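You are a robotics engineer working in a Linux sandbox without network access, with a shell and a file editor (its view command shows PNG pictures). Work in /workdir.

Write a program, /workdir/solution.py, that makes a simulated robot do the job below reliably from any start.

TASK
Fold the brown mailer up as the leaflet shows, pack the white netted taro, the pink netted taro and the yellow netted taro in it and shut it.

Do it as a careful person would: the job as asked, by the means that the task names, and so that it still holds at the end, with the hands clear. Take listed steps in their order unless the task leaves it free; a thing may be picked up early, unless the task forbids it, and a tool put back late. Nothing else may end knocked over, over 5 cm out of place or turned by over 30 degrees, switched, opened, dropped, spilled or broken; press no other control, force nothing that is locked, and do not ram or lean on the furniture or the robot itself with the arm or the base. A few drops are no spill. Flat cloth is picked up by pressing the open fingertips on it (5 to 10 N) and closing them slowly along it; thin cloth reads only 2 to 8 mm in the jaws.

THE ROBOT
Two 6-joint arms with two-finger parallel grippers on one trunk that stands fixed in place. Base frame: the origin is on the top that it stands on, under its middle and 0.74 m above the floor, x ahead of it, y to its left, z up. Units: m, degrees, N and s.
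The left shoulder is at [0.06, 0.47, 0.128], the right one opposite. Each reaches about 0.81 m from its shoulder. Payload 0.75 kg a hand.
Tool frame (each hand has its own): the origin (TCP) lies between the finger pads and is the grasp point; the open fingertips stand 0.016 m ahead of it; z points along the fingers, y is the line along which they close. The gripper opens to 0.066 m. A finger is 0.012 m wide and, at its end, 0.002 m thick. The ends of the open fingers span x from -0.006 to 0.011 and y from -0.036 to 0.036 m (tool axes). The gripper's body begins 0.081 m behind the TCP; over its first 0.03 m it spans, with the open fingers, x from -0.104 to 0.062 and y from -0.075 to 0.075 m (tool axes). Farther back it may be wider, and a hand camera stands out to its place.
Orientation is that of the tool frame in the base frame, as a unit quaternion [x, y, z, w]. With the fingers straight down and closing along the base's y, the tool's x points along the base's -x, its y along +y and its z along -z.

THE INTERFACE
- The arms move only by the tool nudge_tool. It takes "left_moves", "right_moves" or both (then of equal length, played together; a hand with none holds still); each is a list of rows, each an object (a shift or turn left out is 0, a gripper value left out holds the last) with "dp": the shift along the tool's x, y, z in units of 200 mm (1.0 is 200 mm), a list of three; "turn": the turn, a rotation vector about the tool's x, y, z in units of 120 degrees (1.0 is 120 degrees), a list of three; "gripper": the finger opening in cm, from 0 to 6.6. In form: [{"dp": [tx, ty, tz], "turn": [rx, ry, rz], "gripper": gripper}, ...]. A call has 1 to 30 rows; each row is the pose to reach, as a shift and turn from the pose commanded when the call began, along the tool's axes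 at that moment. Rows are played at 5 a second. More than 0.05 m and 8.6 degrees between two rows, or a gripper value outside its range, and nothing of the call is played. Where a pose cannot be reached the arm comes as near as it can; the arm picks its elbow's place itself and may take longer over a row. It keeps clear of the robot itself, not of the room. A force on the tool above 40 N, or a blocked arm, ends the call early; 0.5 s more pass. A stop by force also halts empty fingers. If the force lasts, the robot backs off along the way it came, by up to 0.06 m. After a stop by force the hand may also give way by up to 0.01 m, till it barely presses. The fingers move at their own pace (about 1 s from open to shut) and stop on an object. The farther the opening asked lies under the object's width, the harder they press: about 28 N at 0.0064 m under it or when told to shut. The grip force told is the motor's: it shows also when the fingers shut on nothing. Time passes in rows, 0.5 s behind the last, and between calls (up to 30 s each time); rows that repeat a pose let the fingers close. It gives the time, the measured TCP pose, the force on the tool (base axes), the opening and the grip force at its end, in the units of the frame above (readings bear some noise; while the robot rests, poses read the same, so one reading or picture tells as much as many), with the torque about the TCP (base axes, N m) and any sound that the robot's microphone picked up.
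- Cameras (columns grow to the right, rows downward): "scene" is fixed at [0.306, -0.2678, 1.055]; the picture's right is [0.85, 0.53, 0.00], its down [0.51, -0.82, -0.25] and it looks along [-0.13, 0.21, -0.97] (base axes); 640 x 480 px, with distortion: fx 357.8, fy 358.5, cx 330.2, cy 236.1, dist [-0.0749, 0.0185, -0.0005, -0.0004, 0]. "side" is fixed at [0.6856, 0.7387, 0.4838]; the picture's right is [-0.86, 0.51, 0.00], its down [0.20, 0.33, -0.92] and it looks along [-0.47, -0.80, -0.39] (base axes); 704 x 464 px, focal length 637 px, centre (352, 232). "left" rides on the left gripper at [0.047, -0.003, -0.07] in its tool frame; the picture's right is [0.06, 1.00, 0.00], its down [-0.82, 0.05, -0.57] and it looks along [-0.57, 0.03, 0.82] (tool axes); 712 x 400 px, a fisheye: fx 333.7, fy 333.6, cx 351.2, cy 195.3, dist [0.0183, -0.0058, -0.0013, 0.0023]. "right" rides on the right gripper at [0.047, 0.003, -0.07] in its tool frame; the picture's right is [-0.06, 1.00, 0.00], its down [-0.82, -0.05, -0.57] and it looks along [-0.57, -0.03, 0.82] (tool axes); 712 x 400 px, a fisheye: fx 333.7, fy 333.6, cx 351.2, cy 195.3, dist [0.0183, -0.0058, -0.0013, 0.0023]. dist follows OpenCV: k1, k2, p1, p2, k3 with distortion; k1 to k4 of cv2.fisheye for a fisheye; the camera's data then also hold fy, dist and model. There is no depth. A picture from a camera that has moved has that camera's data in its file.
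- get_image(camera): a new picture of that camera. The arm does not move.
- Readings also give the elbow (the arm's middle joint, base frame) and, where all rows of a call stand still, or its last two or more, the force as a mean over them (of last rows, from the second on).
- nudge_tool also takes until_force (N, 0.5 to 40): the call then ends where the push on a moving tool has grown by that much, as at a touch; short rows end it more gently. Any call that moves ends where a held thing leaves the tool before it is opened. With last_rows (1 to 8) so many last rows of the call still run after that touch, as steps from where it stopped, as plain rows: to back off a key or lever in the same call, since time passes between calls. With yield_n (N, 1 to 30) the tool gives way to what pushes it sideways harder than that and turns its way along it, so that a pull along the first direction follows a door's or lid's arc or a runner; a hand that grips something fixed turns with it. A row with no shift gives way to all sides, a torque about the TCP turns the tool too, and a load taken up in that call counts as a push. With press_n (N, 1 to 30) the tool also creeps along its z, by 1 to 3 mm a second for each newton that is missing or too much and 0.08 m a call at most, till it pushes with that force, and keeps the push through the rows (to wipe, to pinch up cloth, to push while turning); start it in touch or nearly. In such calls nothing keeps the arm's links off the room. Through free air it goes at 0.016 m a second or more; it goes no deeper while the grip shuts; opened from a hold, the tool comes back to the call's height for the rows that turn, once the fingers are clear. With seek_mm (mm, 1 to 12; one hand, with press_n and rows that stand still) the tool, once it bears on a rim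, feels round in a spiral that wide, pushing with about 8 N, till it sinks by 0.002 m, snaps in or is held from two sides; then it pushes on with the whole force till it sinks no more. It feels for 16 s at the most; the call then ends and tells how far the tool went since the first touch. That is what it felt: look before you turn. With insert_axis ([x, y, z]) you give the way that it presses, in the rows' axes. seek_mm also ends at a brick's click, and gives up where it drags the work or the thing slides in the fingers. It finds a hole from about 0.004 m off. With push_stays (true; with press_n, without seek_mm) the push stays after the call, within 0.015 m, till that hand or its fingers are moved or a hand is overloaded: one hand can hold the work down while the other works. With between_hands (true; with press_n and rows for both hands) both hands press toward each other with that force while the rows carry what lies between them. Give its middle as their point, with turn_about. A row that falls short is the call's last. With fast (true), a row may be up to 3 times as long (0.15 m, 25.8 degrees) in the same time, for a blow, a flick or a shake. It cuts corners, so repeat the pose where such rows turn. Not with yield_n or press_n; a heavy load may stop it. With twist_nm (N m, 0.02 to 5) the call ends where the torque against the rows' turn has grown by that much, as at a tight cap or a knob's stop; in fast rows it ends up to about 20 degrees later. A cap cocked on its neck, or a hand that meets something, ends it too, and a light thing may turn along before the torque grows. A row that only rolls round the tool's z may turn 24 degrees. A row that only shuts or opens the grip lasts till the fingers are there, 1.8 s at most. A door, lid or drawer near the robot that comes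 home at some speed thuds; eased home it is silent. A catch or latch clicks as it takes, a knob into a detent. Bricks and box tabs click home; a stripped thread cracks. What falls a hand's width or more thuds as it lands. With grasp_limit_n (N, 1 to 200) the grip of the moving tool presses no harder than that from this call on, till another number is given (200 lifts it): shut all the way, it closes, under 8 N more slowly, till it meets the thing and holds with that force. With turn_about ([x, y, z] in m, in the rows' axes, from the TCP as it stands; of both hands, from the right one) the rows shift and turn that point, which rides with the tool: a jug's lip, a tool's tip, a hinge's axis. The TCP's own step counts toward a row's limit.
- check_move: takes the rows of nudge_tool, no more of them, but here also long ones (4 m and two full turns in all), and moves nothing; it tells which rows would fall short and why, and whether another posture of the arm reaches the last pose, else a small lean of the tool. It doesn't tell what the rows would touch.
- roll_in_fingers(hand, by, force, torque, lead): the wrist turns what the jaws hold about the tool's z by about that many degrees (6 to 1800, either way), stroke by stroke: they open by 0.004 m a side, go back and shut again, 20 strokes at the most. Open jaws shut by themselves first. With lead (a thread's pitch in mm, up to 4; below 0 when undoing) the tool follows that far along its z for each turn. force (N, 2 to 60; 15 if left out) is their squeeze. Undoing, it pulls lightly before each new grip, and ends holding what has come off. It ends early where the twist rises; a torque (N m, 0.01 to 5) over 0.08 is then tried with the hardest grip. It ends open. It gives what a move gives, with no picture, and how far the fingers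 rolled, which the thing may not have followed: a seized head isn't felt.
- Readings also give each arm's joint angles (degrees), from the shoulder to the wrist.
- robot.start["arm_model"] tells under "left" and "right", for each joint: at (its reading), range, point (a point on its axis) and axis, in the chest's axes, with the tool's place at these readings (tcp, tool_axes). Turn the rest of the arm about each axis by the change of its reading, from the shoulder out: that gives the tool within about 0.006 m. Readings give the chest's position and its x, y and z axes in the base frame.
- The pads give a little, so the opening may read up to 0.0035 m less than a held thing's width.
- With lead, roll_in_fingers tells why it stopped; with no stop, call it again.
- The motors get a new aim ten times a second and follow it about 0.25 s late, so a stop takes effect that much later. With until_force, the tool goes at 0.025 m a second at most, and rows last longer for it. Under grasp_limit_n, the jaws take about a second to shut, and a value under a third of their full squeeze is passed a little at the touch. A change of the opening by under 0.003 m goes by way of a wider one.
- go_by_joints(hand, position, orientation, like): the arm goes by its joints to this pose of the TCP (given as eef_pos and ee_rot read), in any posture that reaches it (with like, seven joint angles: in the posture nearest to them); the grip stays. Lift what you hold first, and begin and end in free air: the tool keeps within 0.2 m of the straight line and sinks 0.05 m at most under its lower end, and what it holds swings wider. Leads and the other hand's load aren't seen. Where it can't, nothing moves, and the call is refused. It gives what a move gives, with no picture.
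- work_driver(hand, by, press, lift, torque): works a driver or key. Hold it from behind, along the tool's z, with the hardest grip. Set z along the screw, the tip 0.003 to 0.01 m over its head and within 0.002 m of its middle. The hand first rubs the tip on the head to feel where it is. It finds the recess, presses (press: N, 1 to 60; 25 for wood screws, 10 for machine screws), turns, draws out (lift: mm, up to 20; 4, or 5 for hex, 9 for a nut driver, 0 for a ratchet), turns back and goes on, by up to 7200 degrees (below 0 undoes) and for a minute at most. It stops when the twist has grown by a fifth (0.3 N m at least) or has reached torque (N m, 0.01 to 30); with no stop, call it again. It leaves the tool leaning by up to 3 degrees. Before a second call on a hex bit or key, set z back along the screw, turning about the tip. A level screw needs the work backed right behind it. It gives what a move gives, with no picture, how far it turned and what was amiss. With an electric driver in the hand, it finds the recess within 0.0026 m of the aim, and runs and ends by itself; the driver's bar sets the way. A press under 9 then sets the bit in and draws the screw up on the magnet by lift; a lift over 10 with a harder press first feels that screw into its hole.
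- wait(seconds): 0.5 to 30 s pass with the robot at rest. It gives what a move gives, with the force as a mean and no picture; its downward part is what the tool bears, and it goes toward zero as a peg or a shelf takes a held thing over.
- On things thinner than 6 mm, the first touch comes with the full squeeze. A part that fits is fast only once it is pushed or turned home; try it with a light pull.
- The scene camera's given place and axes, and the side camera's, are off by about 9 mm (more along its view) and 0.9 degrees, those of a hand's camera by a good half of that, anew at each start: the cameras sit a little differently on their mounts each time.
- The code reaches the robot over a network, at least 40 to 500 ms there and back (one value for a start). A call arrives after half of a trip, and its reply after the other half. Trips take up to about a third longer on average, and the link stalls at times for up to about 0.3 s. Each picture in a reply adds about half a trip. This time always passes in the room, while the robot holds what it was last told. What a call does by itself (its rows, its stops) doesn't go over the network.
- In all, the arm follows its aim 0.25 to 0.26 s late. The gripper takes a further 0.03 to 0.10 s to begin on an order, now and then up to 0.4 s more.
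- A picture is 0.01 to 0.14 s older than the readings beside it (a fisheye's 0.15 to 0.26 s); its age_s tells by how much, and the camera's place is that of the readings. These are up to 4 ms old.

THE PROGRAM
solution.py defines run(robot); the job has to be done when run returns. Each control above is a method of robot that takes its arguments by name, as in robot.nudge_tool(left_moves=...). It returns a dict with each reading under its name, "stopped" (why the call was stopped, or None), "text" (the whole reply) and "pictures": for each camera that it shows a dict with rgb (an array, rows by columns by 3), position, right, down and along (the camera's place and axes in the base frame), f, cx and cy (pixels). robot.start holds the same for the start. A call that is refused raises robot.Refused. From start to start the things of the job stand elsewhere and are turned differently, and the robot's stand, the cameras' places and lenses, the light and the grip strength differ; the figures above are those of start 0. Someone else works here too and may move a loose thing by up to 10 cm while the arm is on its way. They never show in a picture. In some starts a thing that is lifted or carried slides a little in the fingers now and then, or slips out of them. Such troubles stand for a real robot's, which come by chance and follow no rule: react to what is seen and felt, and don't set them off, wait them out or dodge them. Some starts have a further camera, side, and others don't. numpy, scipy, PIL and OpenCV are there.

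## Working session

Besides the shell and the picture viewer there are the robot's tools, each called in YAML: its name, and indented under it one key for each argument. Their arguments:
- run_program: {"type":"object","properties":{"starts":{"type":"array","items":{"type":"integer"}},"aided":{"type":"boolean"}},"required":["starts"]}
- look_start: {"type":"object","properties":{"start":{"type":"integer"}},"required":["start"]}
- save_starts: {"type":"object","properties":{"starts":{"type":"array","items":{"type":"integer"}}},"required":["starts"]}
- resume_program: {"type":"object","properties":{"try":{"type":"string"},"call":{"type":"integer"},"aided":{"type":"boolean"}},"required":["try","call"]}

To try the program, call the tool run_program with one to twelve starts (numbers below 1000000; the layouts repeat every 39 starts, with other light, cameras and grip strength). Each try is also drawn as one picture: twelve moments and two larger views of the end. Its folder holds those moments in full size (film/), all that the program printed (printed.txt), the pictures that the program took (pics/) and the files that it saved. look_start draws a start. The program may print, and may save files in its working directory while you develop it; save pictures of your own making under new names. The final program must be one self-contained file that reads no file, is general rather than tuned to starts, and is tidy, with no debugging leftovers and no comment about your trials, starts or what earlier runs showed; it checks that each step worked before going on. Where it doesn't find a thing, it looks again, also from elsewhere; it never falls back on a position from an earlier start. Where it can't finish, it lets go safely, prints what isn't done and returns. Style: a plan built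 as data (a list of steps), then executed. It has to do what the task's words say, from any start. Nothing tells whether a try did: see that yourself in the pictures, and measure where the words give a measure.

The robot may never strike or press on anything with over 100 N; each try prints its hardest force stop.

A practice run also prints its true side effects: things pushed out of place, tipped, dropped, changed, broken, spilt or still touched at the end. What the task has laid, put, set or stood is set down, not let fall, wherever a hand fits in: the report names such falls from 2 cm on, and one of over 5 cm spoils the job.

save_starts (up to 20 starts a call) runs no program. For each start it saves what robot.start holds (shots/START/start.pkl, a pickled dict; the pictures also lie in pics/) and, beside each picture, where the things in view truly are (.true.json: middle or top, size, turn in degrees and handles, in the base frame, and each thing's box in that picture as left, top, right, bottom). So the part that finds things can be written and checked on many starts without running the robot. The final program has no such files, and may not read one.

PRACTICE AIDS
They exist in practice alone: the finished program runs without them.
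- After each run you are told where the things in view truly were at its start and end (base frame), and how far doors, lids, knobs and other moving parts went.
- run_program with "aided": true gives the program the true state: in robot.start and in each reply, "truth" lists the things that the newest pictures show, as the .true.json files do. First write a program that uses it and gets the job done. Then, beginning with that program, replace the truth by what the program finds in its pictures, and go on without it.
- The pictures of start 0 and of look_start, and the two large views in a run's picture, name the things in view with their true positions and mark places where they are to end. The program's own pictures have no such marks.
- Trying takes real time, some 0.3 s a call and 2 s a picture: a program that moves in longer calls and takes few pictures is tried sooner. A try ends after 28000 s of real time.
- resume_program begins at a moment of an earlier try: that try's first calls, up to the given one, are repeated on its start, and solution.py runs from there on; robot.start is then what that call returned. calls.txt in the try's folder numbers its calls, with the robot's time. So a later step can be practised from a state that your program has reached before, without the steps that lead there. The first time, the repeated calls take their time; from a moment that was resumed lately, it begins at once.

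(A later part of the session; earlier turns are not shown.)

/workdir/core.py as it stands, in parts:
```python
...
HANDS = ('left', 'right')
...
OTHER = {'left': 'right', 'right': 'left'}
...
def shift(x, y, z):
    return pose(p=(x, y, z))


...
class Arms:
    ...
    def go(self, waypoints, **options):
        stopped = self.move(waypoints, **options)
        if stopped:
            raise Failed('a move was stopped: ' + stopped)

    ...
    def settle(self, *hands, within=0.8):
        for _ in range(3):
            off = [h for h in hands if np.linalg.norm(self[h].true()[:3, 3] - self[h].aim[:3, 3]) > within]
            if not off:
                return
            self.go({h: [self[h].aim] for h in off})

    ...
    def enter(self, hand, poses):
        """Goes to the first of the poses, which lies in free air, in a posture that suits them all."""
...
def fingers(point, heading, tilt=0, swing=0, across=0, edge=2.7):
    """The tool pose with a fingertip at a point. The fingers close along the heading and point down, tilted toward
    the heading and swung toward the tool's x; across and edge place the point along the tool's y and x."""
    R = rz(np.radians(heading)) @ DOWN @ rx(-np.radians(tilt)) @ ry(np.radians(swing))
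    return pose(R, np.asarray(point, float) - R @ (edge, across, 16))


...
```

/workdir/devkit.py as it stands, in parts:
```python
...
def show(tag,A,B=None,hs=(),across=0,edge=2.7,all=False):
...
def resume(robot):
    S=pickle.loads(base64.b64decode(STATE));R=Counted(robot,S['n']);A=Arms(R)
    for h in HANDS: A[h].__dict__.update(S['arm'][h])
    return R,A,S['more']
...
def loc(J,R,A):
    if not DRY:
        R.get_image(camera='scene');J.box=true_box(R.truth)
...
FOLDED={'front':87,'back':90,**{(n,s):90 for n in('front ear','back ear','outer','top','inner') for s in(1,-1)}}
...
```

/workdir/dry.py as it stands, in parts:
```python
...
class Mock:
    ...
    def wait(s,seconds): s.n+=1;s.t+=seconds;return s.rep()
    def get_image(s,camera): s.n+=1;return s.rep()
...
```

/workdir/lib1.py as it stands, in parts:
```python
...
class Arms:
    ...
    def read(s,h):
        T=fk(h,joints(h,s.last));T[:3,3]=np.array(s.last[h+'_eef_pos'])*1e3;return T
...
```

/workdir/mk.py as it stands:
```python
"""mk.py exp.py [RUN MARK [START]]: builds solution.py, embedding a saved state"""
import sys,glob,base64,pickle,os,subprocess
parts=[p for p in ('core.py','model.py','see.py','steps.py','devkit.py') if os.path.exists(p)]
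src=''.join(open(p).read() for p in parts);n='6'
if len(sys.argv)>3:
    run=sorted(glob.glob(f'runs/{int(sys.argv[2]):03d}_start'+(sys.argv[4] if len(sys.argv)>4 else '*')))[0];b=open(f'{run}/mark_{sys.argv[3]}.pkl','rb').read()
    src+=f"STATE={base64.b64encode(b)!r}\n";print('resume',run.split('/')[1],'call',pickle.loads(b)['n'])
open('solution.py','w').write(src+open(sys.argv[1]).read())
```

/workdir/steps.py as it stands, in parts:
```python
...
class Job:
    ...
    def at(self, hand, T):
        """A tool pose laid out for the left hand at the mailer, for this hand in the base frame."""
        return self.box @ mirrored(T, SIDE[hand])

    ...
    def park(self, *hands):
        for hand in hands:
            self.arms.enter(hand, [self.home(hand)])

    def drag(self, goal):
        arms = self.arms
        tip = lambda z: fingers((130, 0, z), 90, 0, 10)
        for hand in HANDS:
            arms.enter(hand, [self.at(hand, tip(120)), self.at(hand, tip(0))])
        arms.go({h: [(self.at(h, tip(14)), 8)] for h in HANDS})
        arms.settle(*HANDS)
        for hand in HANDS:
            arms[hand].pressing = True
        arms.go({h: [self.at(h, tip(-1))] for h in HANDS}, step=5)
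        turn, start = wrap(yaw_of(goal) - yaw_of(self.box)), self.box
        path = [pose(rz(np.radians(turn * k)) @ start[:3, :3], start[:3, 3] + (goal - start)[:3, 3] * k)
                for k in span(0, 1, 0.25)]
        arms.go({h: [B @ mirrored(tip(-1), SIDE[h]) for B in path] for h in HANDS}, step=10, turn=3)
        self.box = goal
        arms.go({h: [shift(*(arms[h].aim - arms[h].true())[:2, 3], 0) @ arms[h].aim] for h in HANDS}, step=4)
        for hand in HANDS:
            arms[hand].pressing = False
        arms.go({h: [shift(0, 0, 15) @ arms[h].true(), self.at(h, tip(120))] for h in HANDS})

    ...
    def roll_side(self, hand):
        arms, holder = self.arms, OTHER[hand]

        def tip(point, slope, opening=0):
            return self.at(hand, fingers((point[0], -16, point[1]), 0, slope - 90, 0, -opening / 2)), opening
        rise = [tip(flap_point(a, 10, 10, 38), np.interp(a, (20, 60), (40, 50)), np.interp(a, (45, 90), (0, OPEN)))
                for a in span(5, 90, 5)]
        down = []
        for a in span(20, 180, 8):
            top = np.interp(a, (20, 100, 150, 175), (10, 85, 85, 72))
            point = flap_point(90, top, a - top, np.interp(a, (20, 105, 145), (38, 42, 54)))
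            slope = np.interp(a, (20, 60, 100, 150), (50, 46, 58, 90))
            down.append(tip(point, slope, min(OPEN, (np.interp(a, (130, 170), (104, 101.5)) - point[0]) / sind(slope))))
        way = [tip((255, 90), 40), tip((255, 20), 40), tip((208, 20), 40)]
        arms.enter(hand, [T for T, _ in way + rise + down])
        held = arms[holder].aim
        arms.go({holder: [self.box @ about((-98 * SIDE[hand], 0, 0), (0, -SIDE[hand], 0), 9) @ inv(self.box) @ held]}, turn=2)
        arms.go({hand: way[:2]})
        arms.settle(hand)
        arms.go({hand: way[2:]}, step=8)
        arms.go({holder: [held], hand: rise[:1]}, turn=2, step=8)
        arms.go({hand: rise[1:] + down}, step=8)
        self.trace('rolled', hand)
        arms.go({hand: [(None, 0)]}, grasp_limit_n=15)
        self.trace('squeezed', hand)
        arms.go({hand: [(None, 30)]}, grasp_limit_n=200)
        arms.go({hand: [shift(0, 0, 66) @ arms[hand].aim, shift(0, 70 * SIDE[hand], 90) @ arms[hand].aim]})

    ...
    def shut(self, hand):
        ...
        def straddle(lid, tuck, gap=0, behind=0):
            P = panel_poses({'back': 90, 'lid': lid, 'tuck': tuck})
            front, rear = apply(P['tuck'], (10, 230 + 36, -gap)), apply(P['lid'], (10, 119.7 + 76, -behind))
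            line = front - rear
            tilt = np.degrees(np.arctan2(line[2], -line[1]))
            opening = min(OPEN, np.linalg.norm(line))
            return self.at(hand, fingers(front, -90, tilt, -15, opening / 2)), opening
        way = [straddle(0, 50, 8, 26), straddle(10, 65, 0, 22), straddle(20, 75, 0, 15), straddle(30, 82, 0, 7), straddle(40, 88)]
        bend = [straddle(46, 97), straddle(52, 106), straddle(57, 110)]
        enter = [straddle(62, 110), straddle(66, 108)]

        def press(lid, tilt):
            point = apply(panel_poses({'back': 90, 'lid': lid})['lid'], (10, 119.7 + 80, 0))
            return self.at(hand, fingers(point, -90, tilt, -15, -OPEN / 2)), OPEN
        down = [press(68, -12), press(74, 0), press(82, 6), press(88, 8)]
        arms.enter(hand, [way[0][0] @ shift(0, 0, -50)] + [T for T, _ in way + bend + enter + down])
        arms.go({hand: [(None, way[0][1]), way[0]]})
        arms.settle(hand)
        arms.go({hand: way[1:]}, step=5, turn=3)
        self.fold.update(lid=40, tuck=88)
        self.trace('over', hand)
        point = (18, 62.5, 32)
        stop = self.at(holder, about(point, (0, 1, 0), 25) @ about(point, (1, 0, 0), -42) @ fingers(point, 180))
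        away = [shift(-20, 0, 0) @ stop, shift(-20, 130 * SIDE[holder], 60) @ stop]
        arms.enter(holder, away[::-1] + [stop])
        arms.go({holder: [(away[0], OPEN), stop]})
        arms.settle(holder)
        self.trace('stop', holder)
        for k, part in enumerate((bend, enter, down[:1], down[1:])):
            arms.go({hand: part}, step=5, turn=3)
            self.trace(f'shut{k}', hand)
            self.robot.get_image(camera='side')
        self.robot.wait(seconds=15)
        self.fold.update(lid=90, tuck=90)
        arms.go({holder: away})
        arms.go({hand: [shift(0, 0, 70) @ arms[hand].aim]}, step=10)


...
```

resume_program:
  try: "029_start6"
  call: 267
  aided: true

```text
start 6: the program crashed; ended at 801 s after 137 calls; force stops 0; side effects: taro box lid is still touched; taro box flap is still touched; picture: runs/037_start6/film.png
truly, at the start (base frame, m): brown mailer middle [0.242, -0.009, 0.002], turned 87.0 degrees; white netted taro middle [0.17, -0.352, 0.017], turned 163.0 degrees; brown mailer inside top [0.238, -0.009, 0.003], turned 87.0 degrees; pink netted taro middle [0.031, -0.23, 0.017], turned 146.0 degrees; yellow netted taro middle [0.046, 0.275, 0.018], turned 176.0 degrees; brown mailer front wall middle [0.329, -0.014, 0.002], turned to 0.0 degrees (shut 90.0, open 0.0); brown mailer left front ear middle [0.321, -0.134, 0.002], turned to -0.0 degrees (shut 90.0, open 0.0); brown mailer right front ear middle [0.335, 0.105, 0.002], turned to -0.0 degrees (shut 90.0, open 0.0); brown mailer back wall middle [0.154, -0.004, 0.002], turned to -0.0 degrees (shut 90.0, open 0.0); brown mailer left outer wall middle [0.234, -0.139, 0.002], turned to -0.0 degrees (shut 90.0, open 0.0); brown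 mailer right outer wall middle [0.249, 0.12, 0.002], turned to -0.0 degrees (shut 90.0, open 0.0); brown mailer left wall top middle [0.232, -0.174, 0.002], turned to 0.0 degrees (shut 90.0, open 0.0); brown mailer right wall top middle [0.251, 0.155, 0.002], turned to 0.0 degrees (shut 90.0, open 0.0); brown mailer left back ear middle [0.148, -0.124, 0.002], turned to 0.0 degrees (shut 90.0, open 0.0); brown mailer right back ear middle [0.162, 0.115, 0.002], turned to 0.0 degrees (shut 90.0, open 0.0); brown mailer left inner wall middle [0.23, -0.208, 0.002], turned to 0.0 degrees (shut 90.0, open 0.0)
truly, at the end (base frame, m): brown mailer middle [0.255, 0.0, 0.002], turned 94.0 degrees; white netted taro middle [0.267, -0.057, 0.02], turned 176.0 degrees; brown mailer inside top [0.251, 0.0, 0.003], turned 94.0 degrees; yellow netted taro middle [0.254, 0.062, 0.021], turned -177.0 degrees; brown mailer tuck flap middle [0.295, 0.002, 0.134], turned to 80.4 degrees (shut 90.0, open 0.0); brown mailer lid middle [0.235, -0.001, 0.107], turned to 38.7 degrees (shut 90.0, open 0.0); brown mailer back wall middle [0.199, -0.004, 0.033], turned to 91.2 degrees (shut 90.0, open 0.0); brown mailer right wall top middle [0.249, 0.095, 0.065], turned to 87.8 degrees (shut 90.0, open 0.0); brown mailer right lid wing middle [0.248, 0.088, 0.092], turned to 87.5 degrees (shut 90.0, open 0.0); brown mailer left lid wing middle [0.259, -0.088, 0.092], turned to 87.5 degrees (shut 90.0, open 0.0); brown mailer right inner wall middle [0.249, 0.091, 0.034], turned to 91.6 degrees (shut 90.0, open 0.0); brown mailer right outer wall middle [0.249, 0.098, 0.033], turned to 89.6 degrees (shut 90.0, open 0.0); brown mailer left wall top middle [0.261, -0.095, 0.065], turned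 to 87.3 degrees (shut 90.0, open 0.0); brown mailer front wall middle [0.314, 0.004, 0.033], turned to 86.3 degrees (shut 90.0, open 0.0); brown mailer left inner wall middle [0.261, -0.091, 0.034], turned to 92.1 degrees (shut 90.0, open 0.0); brown mailer left front ear middle [0.295, -0.093, 0.033], turned to 89.5 degrees (shut 90.0, open 0.0)
truly, parts that move: brown mailer front wall turns from 90 (shut) to 0 (open) degrees: 0 at the start, 0 to 86.4 on the way, 86.3 at the end; brown mailer left front ear turns from 90 (shut) to 0 (open) degrees: -0 at the start, -0 to 89.5 on the way, 89.5 at the end; brown mailer right front ear turns from 90 (shut) to 0 (open) degrees: -0 at the start, -0 to 89.5 on the way, 89.5 at the end; brown mailer back wall turns from 90 (shut) to 0 (open) degrees: -0 at the start, -0 to 91.2 on the way, 91.2 at the end; brown mailer left outer wall turns from 90 (shut) to 0 (open) degrees: -0 at the start, -0 to 89.6 on the way, 89.6 at the end; brown mailer right outer wall turns from 90 (shut) to 0 (open) degrees: -0 at the start, -0 to 89.6 on the way, 89.6 at the end; brown mailer left wall top turns from 90 (shut) to 0 (open) degrees: 0 at the start, 0 to 87.3 on the way, 87.3 at the end; brown mailer right wall top turns from 90 (shut) to 0 (open) degrees: 0 at the start, 0 to 87.8 on the way, 87.8 at the end
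ipped 40 #280] box=[264 1 2 y91 t0] LBe=89.5 LFe=89.5 Li=92.0 Lo=89.6 Lt=87.3 Lw=-1.3 RFe=89.5 Ri=91.5 Ro=89.6 Rt=87.8 | r (-350 105 10) e(-0.2 0.0 -1.3) F(0 4 3) g39
[down #286] box=[266 1 2 y91 t0] B=90.4 F=86.4 lid=1.0 | r (-46 -2 13) e(0.1 0.9 0.1) F(-1 0 3) g39
{'white': array([-49., -14.,  85.]), 'pink': array([-227.,  239.,   55.]), 'yellow': array([277., 216.,  85.])}
[gripped 22 #299] box=[267 1 2 y91 t0] RBe=89.5 | l (278 219 9) e(0.0 -0.0 -0.6) F(2 3 -0) g42
[down #305] box=[267 0 2 y91 t0] | l (45 -2 14) e(-1.5 0.5 1.2) F(-0 -0 1) g42
{'white': array([-53.,  -8.,  87.]), 'pink': array([-226.,  241.,   55.]), 'yellow': array([48., -6., 91.])}
[gripped 22 #317] box=[268 0 2 y91 t0] | r (-226 244 9) e(-1.8 1.1 -1.0) F(-0 1 2) g38
[down #324] | r (-1 20 13) e(-0.7 -2.1 0.7) F(2 -2 5) g38
{'white': array([-59.,  -9.,  87.]), 'pink': array([-1., 11., 89.]), 'yellow': array([53., -6., 90.])}
[wing60 #345] box=[271 3 2 y93 t0] Lw=50.5 lid=-3.2 | l (35 59 162) e(0.2 -3.3 1.8) F(-3 -1 2) g2 | r (-119 16 126) e(0.4 1.5 -3.7) F(-5 5 2) g0
[wing #348] box=[269 2 2 y91 t0] Lw=144.4 | l (36 60 162) e(0.7 -2.9 1.8) F(-3 -1 1) g2 | r (-53 27 129) e(-1.5 -6.9 -1.2) F(-4 3 1) g0
[wing #354] box=[268 2 2 y91 t0] Lw=86.1
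[wing60 #371] box=[272 0 2 y90 t0] Rw=52.7 | l (118 19 129) e(-1.2 4.7 -1.3) F(5 5 -0) g0 | r (-36 61 161) e(-1.0 -3.6 1.6) F(5 -3 3) g2
[wing #374] box=[269 1 2 y92 t0] Rw=139.2 | l (55 24 129) e(3.4 -9.9 -1.0) F(5 3 0) g0 | r (-36 62 161) e(-1.0 -2.2 1.3) F(2 -1 3) g2
[wing #380] Rw=82.9
[tuck #390] box=[260 1 2 y92 t0] lid=6.0 tuck=91.5 | r (-28 36 174) e(2.2 -5.6 1.2) F(0 -2 5) g2
[bent #395] box=[255 0 2 y94 t0]
[over #402] B=91.2 Lw=87.5 Rw=87.5 lid=38.1 tuck=81.1 | r (-6 -19 132) e(3.6 -1.7 6.0) F(-4 4 1) g53
Traceback (most recent call last):
  File "solution.py", line 690, in run
    J.shut('right');J.park(*HANDS);loc(J,R,A);show('shut',A,all=True);R.wait(seconds=30);loc(J,R,A);show('later',A)
    ~~~~~~^^^^^^^^^
  File "solution.py", line 593, in shut
    arms.go({holder: [(away[0], OPEN), stop]})
    ~~~~~~~^^^^^^^^^^^^^^^^^^^^^^^^^^^^^^^^^^^
  File "solution.py", line 256, in go
    raise Failed('a move was stopped: ' + stopped)
<run_path>.Failed: a move was stopped: left hand out of reach, approached as far as the arm can
```

```bash
cd /workdir; python - <<'EOF'
s=open('/workdir/steps.py').read()
a=s.index("        point = (18, 62.5, 32)");b=s.index("        for k, part in enumerate((bend")
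s=s[:a]+s[b:]
s=s.replace("        arms.go({holder: away})\n","        self.trace('held', hand)\n").replace("""        arms, holder = self.arms, OTHER[hand]
        def straddle""","""        arms = self.arms

        def straddle""").replace("(bend, enter, down[:1], down[1:])","(bend[:2], bend[2:], enter[:1], enter[1:], down[:1], down[1:3], down[3:])")
open('/workdir/steps.py','w').write(s)
EOF
cat > e15.py <<'EOF'
def run(robot):
    R,A,more=resume(robot);J=Job(R,A);J.box=more['box'];J.fold={**FOLDED,'tuck':55,('wing',1):87,('wing',-1):87}
    R.get_image(camera='side')
    J.shut('right');J.park(*HANDS);loc(J,R,A);show('shut',A,all=True);R.wait(seconds=30);loc(J,R,A);show('later',A);R.get_image(camera='side')
EOF
python mk.py e15.py 37 bent; python dry.py 6
```

```text
resume 037_start6 call 395
dry ok 428 calls 852 s!! call 399: body meets {('right', 'tuck')}
!! call 419: body meets {('right', 'tuck')}
```

resume_program:
  try: "037_start6"
  call: 395
  aided: true

```text
start 6: the program ran to its end; ended at 864 s after 39 calls; force stops 0; side effects: none; picture: runs/038_start6/film.png
truly, at the start (base frame, m): brown mailer middle [0.242, -0.009, 0.002], turned 87.0 degrees; white netted taro middle [0.17, -0.352, 0.017], turned 163.0 degrees; brown mailer inside top [0.238, -0.009, 0.003], turned 87.0 degrees; pink netted taro middle [0.031, -0.23, 0.017], turned 146.0 degrees; yellow netted taro middle [0.046, 0.275, 0.018], turned 176.0 degrees; brown mailer front wall middle [0.329, -0.014, 0.002], turned to 0.0 degrees (shut 90.0, open 0.0); brown mailer left front ear middle [0.321, -0.134, 0.002], turned to -0.0 degrees (shut 90.0, open 0.0); brown mailer right front ear middle [0.335, 0.105, 0.002], turned to -0.0 degrees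 (shut 90.0, open 0.0); brown mailer back wall middle [0.154, -0.004, 0.002], turned to -0.0 degrees (shut 90.0, open 0.0); brown mailer left outer wall middle [0.234, -0.139, 0.002], turned to -0.0 degrees (shut 90.0, open 0.0); brown mailer right outer wall middle [0.249, 0.12, 0.002], turned to -0.0 degrees (shut 90.0, open 0.0); brown mailer left wall top middle [0.232, -0.174, 0.002], turned to 0.0 degrees (shut 90.0, open 0.0); brown mailer right wall top middle [0.251, 0.155, 0.002], turned to 0.0 degrees (shut 90.0, open 0.0); brown mailer left back ear middle [0.148, -0.124, 0.002], turned to 0.0 degrees (shut 90.0, open 0.0); brown mailer right back ear middle [0.162, 0.115, 0.002], turned to 0.0 degrees (shut 90.0, open 0.0); brown mailer left inner wall middle [0.23, -0.208, 0.002], turned to 0.0 degrees (shut 90.0, open 0.0)
truly, at the end (base frame, m): brown mailer middle [0.234, -0.001, 0.002], turned 91.0 degrees; brown mailer inside top [0.23, -0.001, 0.003], turned 91.0 degrees; brown mailer right lid wing middle [0.236, 0.087, 0.075], turned to 88.3 degrees (shut 90.0, open 0.0); brown mailer right wall top middle [0.231, 0.094, 0.065], turned to 87.7 degrees (shut 90.0, open 0.0); brown mailer left wall top middle [0.236, -0.096, 0.065], turned to 87.3 degrees (shut 90.0, open 0.0); brown mailer left lid wing middle [0.24, -0.089, 0.075], turned to 88.3 degrees (shut 90.0, open 0.0); brown mailer right front ear middle [0.265, 0.095, 0.033], turned to 89.5 degrees (shut 90.0, open 0.0); brown mailer left front ear middle [0.269, -0.095, 0.033], turned to 89.5 degrees (shut 90.0, open 0.0); brown mailer right outer wall middle [0.231, 0.097, 0.033], turned to 89.6 degrees (shut 90.0, open 0.0); brown mailer left outer wall middle [0.236, -0.1, 0.033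], turned to 89.6 degrees (shut 90.0, open 0.0); brown mailer right inner wall middle [0.232, 0.09, 0.034], turned to 91.6 degrees (shut 90.0, open 0.0); brown mailer left inner wall middle [0.236, -0.093, 0.034], turned to 92.1 degrees (shut 90.0, open 0.0); brown mailer left back ear middle [0.205, -0.097, 0.031], turned to 89.5 degrees (shut 90.0, open 0.0); brown mailer tuck flap middle [0.299, 0.0, 0.122], turned to 35.7 degrees (shut 90.0, open 0.0); brown mailer lid middle [0.225, -0.001, 0.094], turned to 56.3 degrees (shut 90.0, open 0.0); brown mailer front wall middle [0.292, 0.0, 0.033], turned to 86.3 degrees (shut 90.0, open 0.0)
truly, parts that move: brown mailer front wall turns from 90 (shut) to 0 (open) degrees: 0 at the start, 0 to 86.4 on the way, 86.3 at the end; brown mailer left front ear turns from 90 (shut) to 0 (open) degrees: -0 at the start, -0 to 89.5 on the way, 89.5 at the end; brown mailer right front ear turns from 90 (shut) to 0 (open) degrees: -0 at the start, -0 to 89.5 on the way, 89.5 at the end; brown mailer back wall turns from 90 (shut) to 0 (open) degrees: -0 at the start, -0 to 91.2 on the way, 91.2 at the end; brown mailer left outer wall turns from 90 (shut) to 0 (open) degrees: -0 at the start, -0 to 89.6 on the way, 89.6 at the end; brown mailer right outer wall turns from 90 (shut) to 0 (open) degrees: -0 at the start, -0 to 89.6 on the way, 89.6 at the end; brown mailer left wall top turns from 90 (shut) to 0 (open) degrees: 0 at the start, 0 to 87.3 on the way, 87.3 at the end; brown mailer right wall top turns from 90 (shut) to 0 (open) degrees: 0 at the start, 0 to 87.8 on the way, 87.7 at the end
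[over #403] box=[254 0 2 y93 t0] B=91.2 F=86.3 LBe=89.5 LFe=89.5 Li=92.1 Lo=89.6 Lt=87.3 Lw=87.7 Rt=87.8 Rw=87.7 lid=40.2 tuck=78.9 | r (-7 -21 130) e(2.6 -3.1 4.1) F(-4 3 2) g53
[shut0 #406] box=[230 -2 2 y91 t0] Lw=88.4 RFe=89.5 Rw=88.4 lid=61.2 tuck=60.6 | r (-9 -22 108) e(1.1 1.5 2.1) F(-2 1 2) g44
[shut1 #409] box=[227 -2 2 y90 t0] Ri=91.6 lid=67.1 | r (-11 -24 97) e(-1.4 2.0 -1.4) F(-6 6 1) g43
[shut2 #412] box=[226 -2 2 y90 t0] lid=70.3 tuck=59.3 | r (-10 -28 91) e(-0.0 0.5 -0.7) F(-7 6 -0) g43
[shut3 #415] lid=72.6 | r (-10 -30 86) e(0.5 0.9 0.9) F(-6 7 1) g43
[shut4 #418] box=[230 -1 2 y91 t0] Ro=89.6 tuck=46.2 | r (-9 -47 91) e(1.3 2.0 1.5) F(6 -6 2) g66
[shut5 #421] box=[231 -1 2 y91 t0] lid=83.3 | r (-10 -54 83) e(0.5 1.4 1.8) F(7 -5 2) g66
[shut6 #424] box=[233 -1 2 y91 t0] lid=85.8 tuck=31.9 | r (-9 -57 79) e(0.6 -0.9 5.6) F(5 -3 5) g66
[held #427] | r (-9 -57 79) e(0.6 -0.9 5.6) F(5 -3 5) g66
[shut #431] box=[234 -1 2 y91 t0] LBe=89.5 LFe=89.5 Li=92.1 Lo=89.6 Lt=87.3 Lw=88.3 RBe=89.5 RFe=89.5 Ri=91.6 Ro=89.6 Rt=87.7 Rw=88.3 tuck=35.7
[later #433]
```

```bash
cd /workdir; python - <<'EOF'
import cv2,numpy as np,glob
fs=sorted(glob.glob('/workdir/runs/038_start6/pics/*side.png'))
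print(len(fs))
ims=[]
for f in [fs[i] for i in (0,1,2,4,7,8)]:
    im=cv2.imread(f)[60:400,180:560];im=cv2.resize(im,None,fx=1.6,fy=1.6,interpolation=cv2.INTER_CUBIC);cv2.putText(im,f[-12:-4],(5,20),0,0.6,(0,255,255),2);ims.append(im)
cv2.imwrite('/workdir/v/a.png',np.vstack([np.hstack(ims[:3]),np.hstack(ims[3:])]))
EOF
```

```text
9
```

View /workdir/v/a.png

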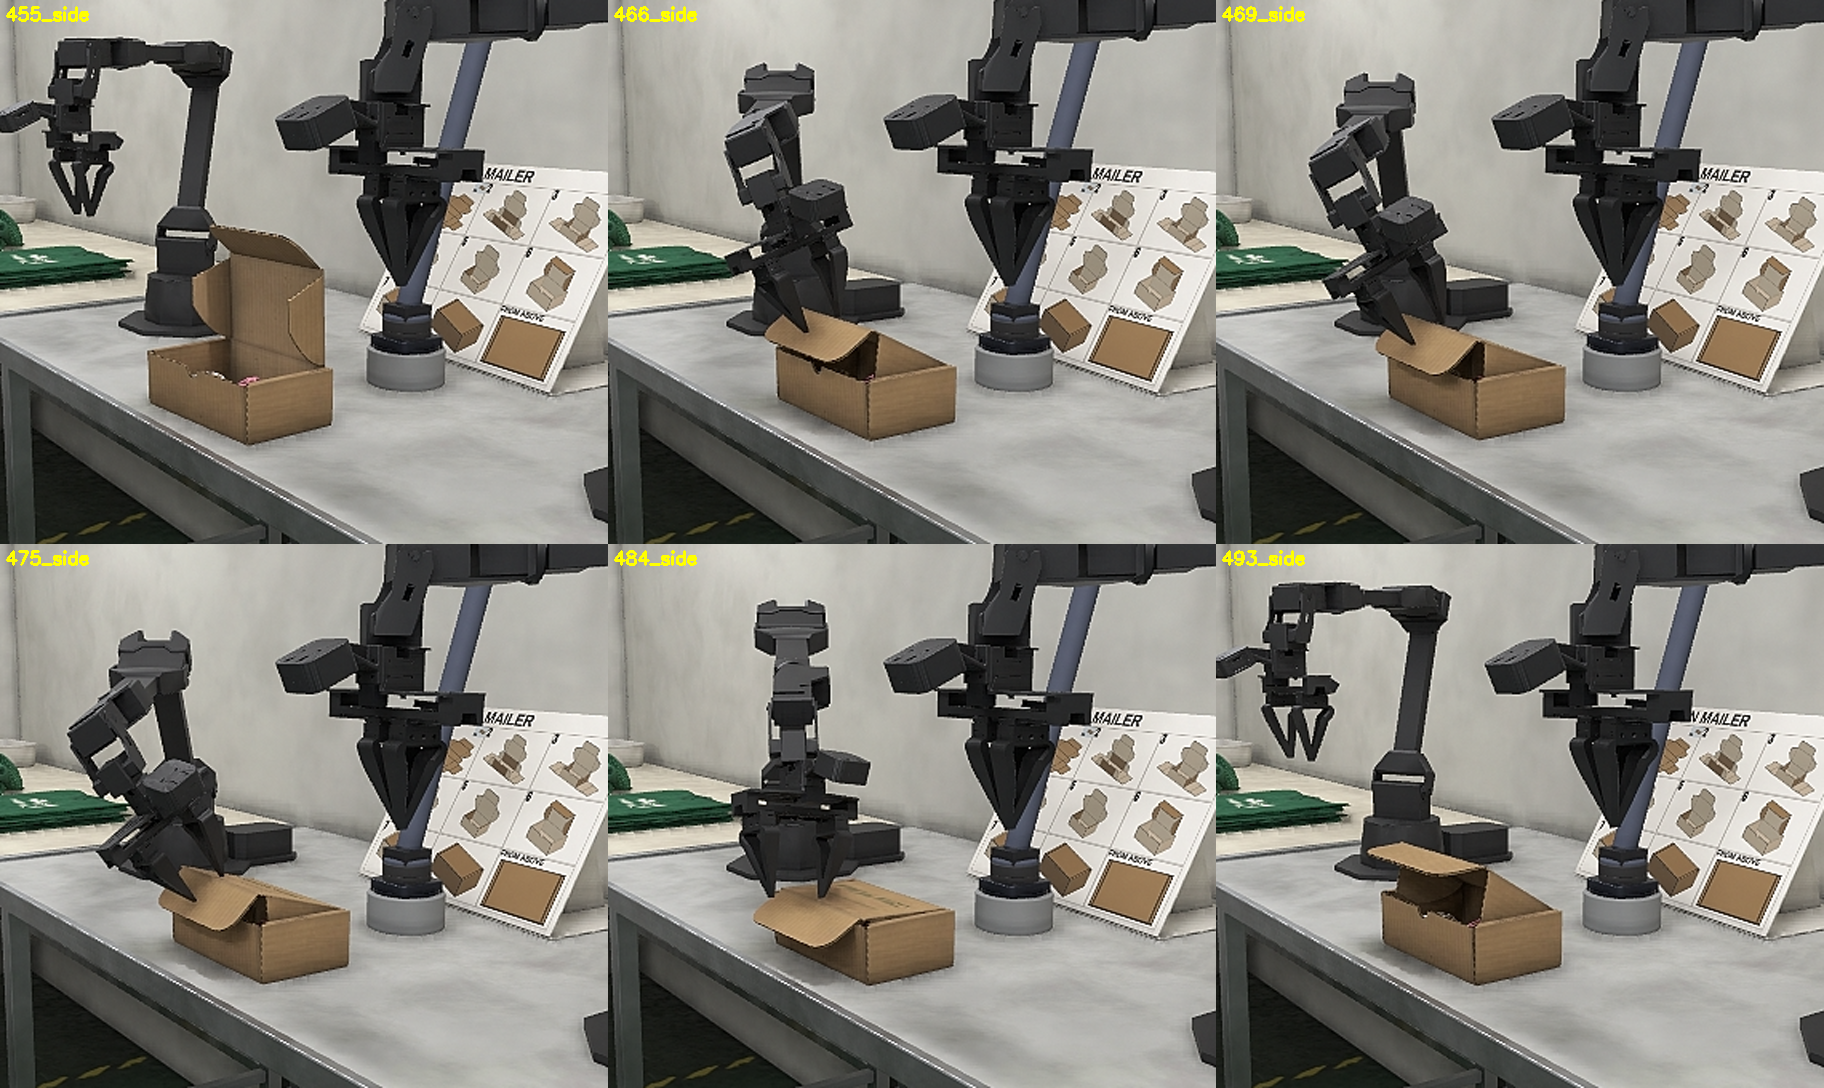

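```bash
cd /workdir; python - <<'EOF'
s=open('/workdir/steps.py').read()
s=s.replace("""        for k, part in enumerate((bend""","""        for k, part in enumerate((bend""")
s=s.replace("""        arms.enter(hand, [way[0][0] @ shift(0, 0, -50)]""","""        holder = OTHER[hand]
        stop = self.at(holder, fingers((-8, 58, 40), 115, 0, 50, -2))
        away = [shift(-12, 0, 0) @ stop, shift(-12, 0, 0) @ stop @ shift(0, 0, -150)]
        arms.enter(holder, away[::-1] + [stop])
        arms.go({holder: [(away[0], 0)]})
        arms.go({holder: [stop]}, step=4)
        arms.settle(holder)
        self.trace('stop', holder)
        arms.enter(hand, [way[0][0] @ shift(0, 0, -50)]""")
s=s.replace("        self.trace('held', hand)\n","        self.trace('held', hand)\n        arms.go({holder: away})\n").replace("self.trace(f'shut{k}', hand)","self.trace(f'shut{k}', *HANDS)")
open('/workdir/steps.py','w').write(s)
EOF
python mk.py e15.py 37 bent; python dry.py 6
```

```text
resume 037_start6 call 395
dry ok 433 calls 861 s!! call 398: body meets {('left', 'lid'), ('left', ('wing', 1))}
!! call 399: body meets {('left', 'lid'), ('left', ('wing', 1))}
!! call 403: body meets {('right', 'tuck')}
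!! call 423: body meets {('right', 'tuck')}
```

```bash
cd /workdir; python - <<'EOF'
s=open('/workdir/steps.py').read()
a=s.index("        holder = OTHER[hand]\n        stop");b=s.index("        arms.enter(hand, [way[0][0] @ shift(0, 0, -50)]")
blk=s[a:b];s=s[:a]+s[b:]
s=s.replace("        for k, part in enumerate((bend",blk+"        for k, part in enumerate((bend")
open('/workdir/steps.py','w').write(s)
EOF
python mk.py e15.py 37 bent; python dry.py 6
```

```text
resume 037_start6 call 395
dry ok 433 calls 861 s!! call 399: body meets {('right', 'tuck')}
!! call 403: body meets {('left', ('wing', 1)), ('left', 'lid')}
!! call 423: body meets {('right', 'tuck')}
```

```bash
cd /workdir; python - <<'EOF'
s=open('/workdir/steps.py').read()
s=s.replace("fingers((-8, 58, 40), 115","fingers((42, 58, 40), 115").replace("(10, 230 + 36, -gap)","(-35, 230 + 36, -gap)").replace("(10, 119.7 + 76, -behind)","(-35, 119.7 + 76, -behind)").replace("(10, 119.7 + 80, 0)","(-35, 119.7 + 80, 0)")
open('/workdir/steps.py','w').write(s)
EOF
python mk.py e15.py 37 bent; python dry.py 6
```

```text
resume 037_start6 call 395
dry ok 433 calls 861 s!! call 399: body meets {('right', 'tuck')}
!! call 423: body meets {('right', 'tuck')}
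```

resume_program:
  try: "037_start6"
  call: 395
  aided: true

```text
start 6: the program ran to its end; ended at 872 s after 42 calls; force stops 0; side effects: none; picture: runs/039_start6/film.png
truly, at the start (base frame, m): brown mailer middle [0.242, -0.009, 0.002], turned 87.0 degrees; white netted taro middle [0.17, -0.352, 0.017], turned 163.0 degrees; brown mailer inside top [0.238, -0.009, 0.003], turned 87.0 degrees; pink netted taro middle [0.031, -0.23, 0.017], turned 146.0 degrees; yellow netted taro middle [0.046, 0.275, 0.018], turned 176.0 degrees; brown mailer front wall middle [0.329, -0.014, 0.002], turned to 0.0 degrees (shut 90.0, open 0.0); brown mailer left front ear middle [0.321, -0.134, 0.002], turned to -0.0 degrees (shut 90.0, open 0.0); brown mailer right front ear middle [0.335, 0.105, 0.002], turned to -0.0 degrees (shut 90.0, open 0.0); brown mailer back wall middle [0.154, -0.004, 0.002], turned to -0.0 degrees (shut 90.0, open 0.0); brown mailer left outer wall middle [0.234, -0.139, 0.002], turned to -0.0 degrees (shut 90.0, open 0.0); brown mailer right outer wall middle [0.249, 0.12, 0.002], turned to -0.0 degrees (shut 90.0, open 0.0); brown mailer left wall top middle [0.232, -0.174, 0.002], turned to 0.0 degrees (shut 90.0, open 0.0); brown mailer right wall top middle [0.251, 0.155, 0.002], turned to 0.0 degrees (shut 90.0, open 0.0); brown mailer left back ear middle [0.148, -0.124, 0.002], turned to 0.0 degrees (shut 90.0, open 0.0); brown mailer right back ear middle [0.162, 0.115, 0.002], turned to 0.0 degrees (shut 90.0, open 0.0); brown mailer left inner wall middle [0.23, -0.208, 0.002], turned to 0.0 degrees (shut 90.0, open 0.0)
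truly, at the end (base frame, m): brown mailer middle [0.26, -0.003, 0.002], turned 88.0 degrees; white netted taro middle [0.267, -0.064, 0.02], turned 170.0 degrees; brown mailer inside top [0.256, -0.003, 0.003], turned 88.0 degrees; pink netted taro middle [0.251, -0.001, 0.02], turned 177.0 degrees; yellow netted taro middle [0.265, 0.062, 0.021], turned 179.0 degrees; brown mailer right wall top middle [0.263, 0.092, 0.065], turned to 87.7 degrees (shut 90.0, open 0.0); brown mailer right lid wing middle [0.267, 0.085, 0.076], turned to 88.2 degrees (shut 90.0, open 0.0); brown mailer left lid wing middle [0.261, -0.091, 0.076], turned to 88.2 degrees (shut 90.0, open 0.0); brown mailer left wall top middle [0.257, -0.098, 0.065], turned to 87.2 degrees (shut 90.0, open 0.0); brown mailer right outer wall middle [0.263, 0.096, 0.033], turned to 89.6 degrees (shut 90.0, open 0.0); brown mailer right front ear middle [0.295, 0.091, 0.032], turned to 89.5 degrees (shut 90.0, open 0.0); brown mailer left outer wall middle [0.257, -0.101, 0.033], turned to 89.6 degrees (shut 90.0, open 0.0); brown mailer left front ear middle [0.288, -0.099, 0.032], turned to 89.5 degrees (shut 90.0, open 0.0); brown mailer right inner wall middle [0.263, 0.089, 0.034], turned to 91.6 degrees (shut 90.0, open 0.0); brown mailer left inner wall middle [0.257, -0.094, 0.034], turned to 92.1 degrees (shut 90.0, open 0.0); brown mailer tuck flap middle [0.323, -0.005, 0.119], turned to 48.3 degrees (shut 90.0, open 0.0)
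truly, parts that move: brown mailer front wall turns from 90 (shut) to 0 (open) degrees: 0 at the start, 0 to 90.3 on the way, 90.3 at the end; brown mailer left front ear turns from 90 (shut) to 0 (open) degrees: -0 at the start, -0 to 89.5 on the way, 89.5 at the end; brown mailer right front ear turns from 90 (shut) to 0 (open) degrees: -0 at the start, -0 to 89.5 on the way, 89.5 at the end; brown mailer back wall turns from 90 (shut) to 0 (open) degrees: -0 at the start, -0 to 91.2 on the way, 91.2 at the end; brown mailer left outer wall turns from 90 (shut) to 0 (open) degrees: -0 at the start, -0 to 89.6 on the way, 89.6 at the end; brown mailer right outer wall turns from 90 (shut) to 0 (open) degrees: -0 at the start, -0 to 89.6 on the way, 89.6 at the end; brown mailer left wall top turns from 90 (shut) to 0 (open) degrees: 0 at the start, 0 to 87.3 on the way, 87.2 at the end; brown mailer right wall top turns from 90 (shut) to 0 (open) degrees: 0 at the start, 0 to 87.8 on the way, 87.7 at the end
[over #401] box=[255 0 2 y94 t0] B=91.2 F=86.3 Lt=87.2 Lw=87.7 RFe=89.5 Ri=91.6 Ro=89.6 Rt=87.8 Rw=87.6 lid=39.8 tuck=78.6 | r (39 -20 131) e(4.0 -2.7 5.4) F(-3 3 2) g53
[stop #406] box=[255 0 2 y93 t0] tuck=77.5 | l (42 60 40) e(0.6 0.0 -0.2) F(-4 0 -3) g0
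[shut0 #408] box=[252 -3 2 y91 t0] Rw=88.3 lid=58.8 tuck=87.3 | l (42 61 41) e(0.8 0.7 0.7) F(-4 0 -3) g0 | r (32 -33 105) e(-2.8 -8.7 -1.7) F(-8 3 1) g46
[shut1 #411] box=[251 -4 2 y90 t0] Lw=88.4 lid=62.4 tuck=93.5 | l (42 61 41) e(0.9 1.2 0.6) F(-4 0 -3) g0 | r (32 -32 98) e(-3.3 -6.0 -0.3) F(-9 2 1) g44
[shut2 #414] lid=66.7 tuck=89.7 | l (42 61 41) e(0.8 1.3 0.8) F(-2 2 -3) g0 | r (32 -36 92) e(-3.0 -7.4 1.0) F(-11 2 2) g44
[shut3 #417] box=[248 -3 2 y91 t0] F=90.2 lid=70.5 tuck=91.4 | l (42 65 41) e(0.4 5.4 0.7) F(-3 3 -2) g0 | r (33 -33 86) e(-1.8 -2.2 0.4) F(-11 2 3) g44
[shut4 #420] box=[249 -2 2 y92 t0] lid=71.3 tuck=68.1 | l (42 65 41) e(0.6 5.5 0.8) F(-2 2 -2) g0 | r (41 -32 85) e(6.2 17.9 -4.2) F(9 -9 2) g64
[shut5 #423] box=[254 -3 2 y90 t0] lid=79.8 tuck=51.6 | l (43 60 41) e(1.9 0.4 0.8) F(-3 0 -2) g0 | r (38 -47 84) e(3.0 8.5 3.4) F(7 -5 2) g66
[shut6 #426] box=[259 -2 2 y89 t0] lid=85.9 tuck=48.7 | l (43 60 41) e(2.1 0.2 0.8) F(-2 -1 -2) g0 | r (37 -54 78) e(2.4 2.5 4.2) F(6 -3 5) g66
[held #429] | r (37 -54 78) e(2.4 2.5 4.2) F(6 -3 5) g66
[shut #434] box=[260 -3 2 y88 t0] LFe=89.5 Li=92.1 Lo=89.6 Lt=87.2 Lw=88.2 RFe=89.5 Ri=91.6 Ro=89.6 Rt=87.7 Rw=88.2 tuck=48.3
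[later #436]
```

```bash
cd /workdir; python - <<'EOF'
s=open('/workdir/steps.py').read()
s=s.replace("bend = [straddle(46, 97), straddle(52, 106), straddle(57, 110)]","bend = [straddle(42, 100), straddle(44, 110), straddle(46, 116), straddle(54, 116)]")
s=s.replace("enter = [straddle(62, 110), straddle(66, 108)]","enter = [straddle(61, 115), straddle(67, 112)]")
a=s.index("        for k, part in enumerate((bend");b=s.index("        self.robot.wait(seconds=15)\n        self.fold.update(lid=90")
s=s[:a]+"""        for k, w in enumerate(bend + enter):
            arms.go({hand: [w]}, step=5, turn=3)
            arms.settle(hand, within=1.5)
            self.trace(f'shut{k}', hand)
        self.robot.get_image(camera='side')
        arms[hand].pressing = True
        for k, w in enumerate(down):
            arms.go({hand: [w]}, step=5, turn=3)
            self.trace(f'down{k}', hand)
            self.robot.get_image(camera='side')
"""+s[b:]
s=s.replace("down = [press(68, -12), press(74, 0), press(82, 6), press(88, 8)]","down = [press(69, -15), press(76, 0), press(84, 6), press(90, 8), press(93, 8)]")
s=s.replace("        arms.go({holder: away})\n","        arms.go({holder: away})\n        arms[hand].pressing = False\n")
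open('/workdir/steps.py','w').write(s)
EOF
python mk.py e15.py 37 bent; python dry.py 6
```

```text
resume 037_start6 call 395
dry ok 440 calls 865 s!! call 399: body meets {('right', 'tuck')}
!! call 424: body meets {('right', 'tuck')}
!! call 427: body meets {('right', 'tuck')}
!! call 430: body meets {('right', 'tuck')}
```

resume_program:
  try: "037_start6"
  call: 395
  aided: true

```text
start 6: the program ran to its end; ended at 889 s after 60 calls; force stops 0; side effects: none; picture: runs/040_start6/film.png
truly, at the start (base frame, m): brown mailer middle [0.242, -0.009, 0.002], turned 87.0 degrees; white netted taro middle [0.17, -0.352, 0.017], turned 163.0 degrees; brown mailer inside top [0.238, -0.009, 0.003], turned 87.0 degrees; pink netted taro middle [0.031, -0.23, 0.017], turned 146.0 degrees; yellow netted taro middle [0.046, 0.275, 0.018], turned 176.0 degrees; brown mailer front wall middle [0.329, -0.014, 0.002], turned to 0.0 degrees (shut 90.0, open 0.0); brown mailer left front ear middle [0.321, -0.134, 0.002], turned to -0.0 degrees (shut 90.0, open 0.0); brown mailer right front ear middle [0.335, 0.105, 0.002], turned to -0.0 degrees (shut 90.0, open 0.0); brown mailer back wall middle [0.154, -0.004, 0.002], turned to -0.0 degrees (shut 90.0, open 0.0); brown mailer left outer wall middle [0.234, -0.139, 0.002], turned to -0.0 degrees (shut 90.0, open 0.0); brown mailer right outer wall middle [0.249, 0.12, 0.002], turned to -0.0 degrees (shut 90.0, open 0.0); brown mailer left wall top middle [0.232, -0.174, 0.002], turned to 0.0 degrees (shut 90.0, open 0.0); brown mailer right wall top middle [0.251, 0.155, 0.002], turned to 0.0 degrees (shut 90.0, open 0.0); brown mailer left back ear middle [0.148, -0.124, 0.002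], turned to 0.0 degrees (shut 90.0, open 0.0); brown mailer right back ear middle [0.162, 0.115, 0.002], turned to 0.0 degrees (shut 90.0, open 0.0); brown mailer left inner wall middle [0.23, -0.208, 0.002], turned to 0.0 degrees (shut 90.0, open 0.0)
truly, at the end (base frame, m): brown mailer middle [0.253, -0.003, 0.002], turned 90.0 degrees; white netted taro middle [0.262, -0.062, 0.02], turned 172.0 degrees; brown mailer inside top [0.249, -0.003, 0.003], turned 90.0 degrees; pink netted taro middle [0.244, -0.001, 0.02], turned 180.0 degrees; yellow netted taro middle [0.255, 0.061, 0.021], turned -176.0 degrees; brown mailer left wall top middle [0.253, -0.098, 0.065], turned to 87.2 degrees (shut 90.0, open 0.0); brown mailer right wall top middle [0.252, 0.092, 0.065], turned to 87.7 degrees (shut 90.0, open 0.0); brown mailer left outer wall middle [0.253, -0.102, 0.033], turned to 89.6 degrees (shut 90.0, open 0.0); brown mailer left front ear middle [0.287, -0.098, 0.033], turned to 89.5 degrees (shut 90.0, open 0.0); brown mailer right front ear middle [0.286, 0.092, 0.033], turned to 89.5 degrees (shut 90.0, open 0.0); brown mailer right outer wall middle [0.252, 0.095, 0.033], turned to 89.6 degrees (shut 90.0, open 0.0); brown mailer left inner wall middle [0.253, -0.095, 0.034], turned to 92.1 degrees (shut 90.0, open 0.0); brown mailer left lid wing middle [0.252, -0.091, 0.039], turned to 89.1 degrees (shut 90.0, open 0.0); brown mailer right inner wall middle [0.252, 0.088, 0.034], turned to 91.6 degrees (shut 90.0, open 0.0); brown mailer right lid wing middle [0.251, 0.084, 0.039], turned to 89.1 degrees (shut 90.0, open 0.0); brown mailer lid middle [0.253, -0.003, 0.062], turned to 91.2 degrees (shut 90.0, open 0.0)
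truly, parts that move: brown mailer front wall turns from 90 (shut) to 0 (open) degrees: 0 at the start, 0 to 86.3 on the way, 86.2 at the end; brown mailer left front ear turns from 90 (shut) to 0 (open) degrees: -0 at the start, -0 to 89.5 on the way, 89.5 at the end; brown mailer right front ear turns from 90 (shut) to 0 (open) degrees: -0 at the start, -0 to 89.5 on the way, 89.5 at the end; brown mailer back wall turns from 90 (shut) to 0 (open) degrees: -0 at the start, -0 to 91.2 on the way, 91.2 at the end; brown mailer left outer wall turns from 90 (shut) to 0 (open) degrees: -0 at the start, -0 to 89.6 on the way, 89.6 at the end; brown mailer right outer wall turns from 90 (shut) to 0 (open) degrees: -0 at the start, -0 to 89.6 on the way, 89.6 at the end; brown mailer left wall top turns from 90 (shut) to 0 (open) degrees: 0 at the start, 0 to 87.3 on the way, 87.2 at the end; brown mailer right wall top turns from 90 (shut) to 0 (open) degrees: 0 at the start, 0 to 87.8 on the way, 87.7 at the end
[over #401] box=[255 0 2 y94 t0] B=91.2 F=86.3 Lt=87.3 Lw=87.7 RFe=89.5 Ri=91.6 Ro=89.6 Rt=87.8 Rw=87.7 lid=40.4 tuck=78.9 | r (39 -20 130) e(4.5 -2.8 4.1) F(-6 3 1) g53
[stop #405] | l (41 60 39) e(0.1 0.3 -0.6) F(4 1 1) g0
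[shut0 #410] box=[252 -4 2 y91 t0] lid=45.2 tuck=92.4 | r (34 -19 121) e(-1.2 -2.0 0.2) F(6 -9 4) g48
[shut1 #415] box=[251 -4 2 y91 t0] tuck=108.8 | r (35 -15 116) e(0.0 1.3 -0.0) F(9 -6 3) g43
[shut2 #417] box=[251 -5 2 y91 t0] lid=47.1 tuck=112.5 | r (35 -16 112) e(0.2 0.2 -0.6) F(-9 5 0) g39
[shut3 #421] box=[252 -4 2 y91 t0] lid=55.1 tuck=114.7 | r (36 -22 102) e(0.7 0.2 -0.8) F(11 -8 2) g41
[shut4 #424] Lw=88.4 Rw=88.4 lid=61.6 tuck=112.4 | r (36 -27 93) e(0.6 0.0 0.6) F(11 -8 3) g41
[shut5 #429] box=[251 -4 2 y91 t0] lid=69.8 tuck=108.0 | r (35 -31 83) e(0.3 -1.1 -0.9) F(-3 -2 3) g41
[down0 #432] box=[252 -4 2 y90 t0] lid=68.1 tuck=101.4 | r (35 -38 85) e(0.3 11.2 -1.0) F(8 -5 2) g66
[down1 #435] box=[253 -3 2 y90 t0] lid=72.1 tuck=100.4 | r (36 -42 90) e(0.6 12.0 4.0) F(7 -5 4) g66
[down2 #438] lid=83.0 tuck=95.0 | r (36 -44 80) e(0.8 11.5 2.1) F(8 -5 3) g66
[down3 #441] lid=89.9 tuck=89.5 | r (36 -44 73) e(0.6 11.7 2.2) F(8 -4 2) g66
[down4 #444] lid=91.2 tuck=88.3 | r (36 -44 71) e(0.5 11.8 4.7) F(2 -2 11) g66
[held #447] LFe=89.5 | r (36 -44 71) e(0.5 11.8 4.7) F(2 -2 11) g66
[shut #452] box=[253 -3 2 y90 t0] LFe=89.5 Li=92.1 Lo=89.6 Lt=87.2 Lw=89.1 RFe=89.5 Ri=91.6 Ro=89.6 Rt=87.7 Rw=89.1 lid=91.2
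[later #454]
```

```bash
cd /workdir; python - <<'EOF'
import cv2,numpy as np,glob
fs=sorted(glob.glob('/workdir/runs/040_start6/pics/*side.png'))
ims=[]
for f in [fs[i] for i in (1,2,3,4,6,7)]:
    im=cv2.imread(f)[140:380,200:480];im=cv2.resize(im,None,fx=2,fy=2,interpolation=cv2.INTER_CUBIC);cv2.putText(im,f[-12:-4],(5,20),0,0.6,(0,255,255),2);ims.append(im)
cv2.imwrite('/workdir/v/a.png',np.vstack([np.hstack(ims[:3]),np.hstack(ims[3:])]))
EOF
cp -r /workdir/steps.py /workdir/steps_v1.py
```

```text
(no output)
```

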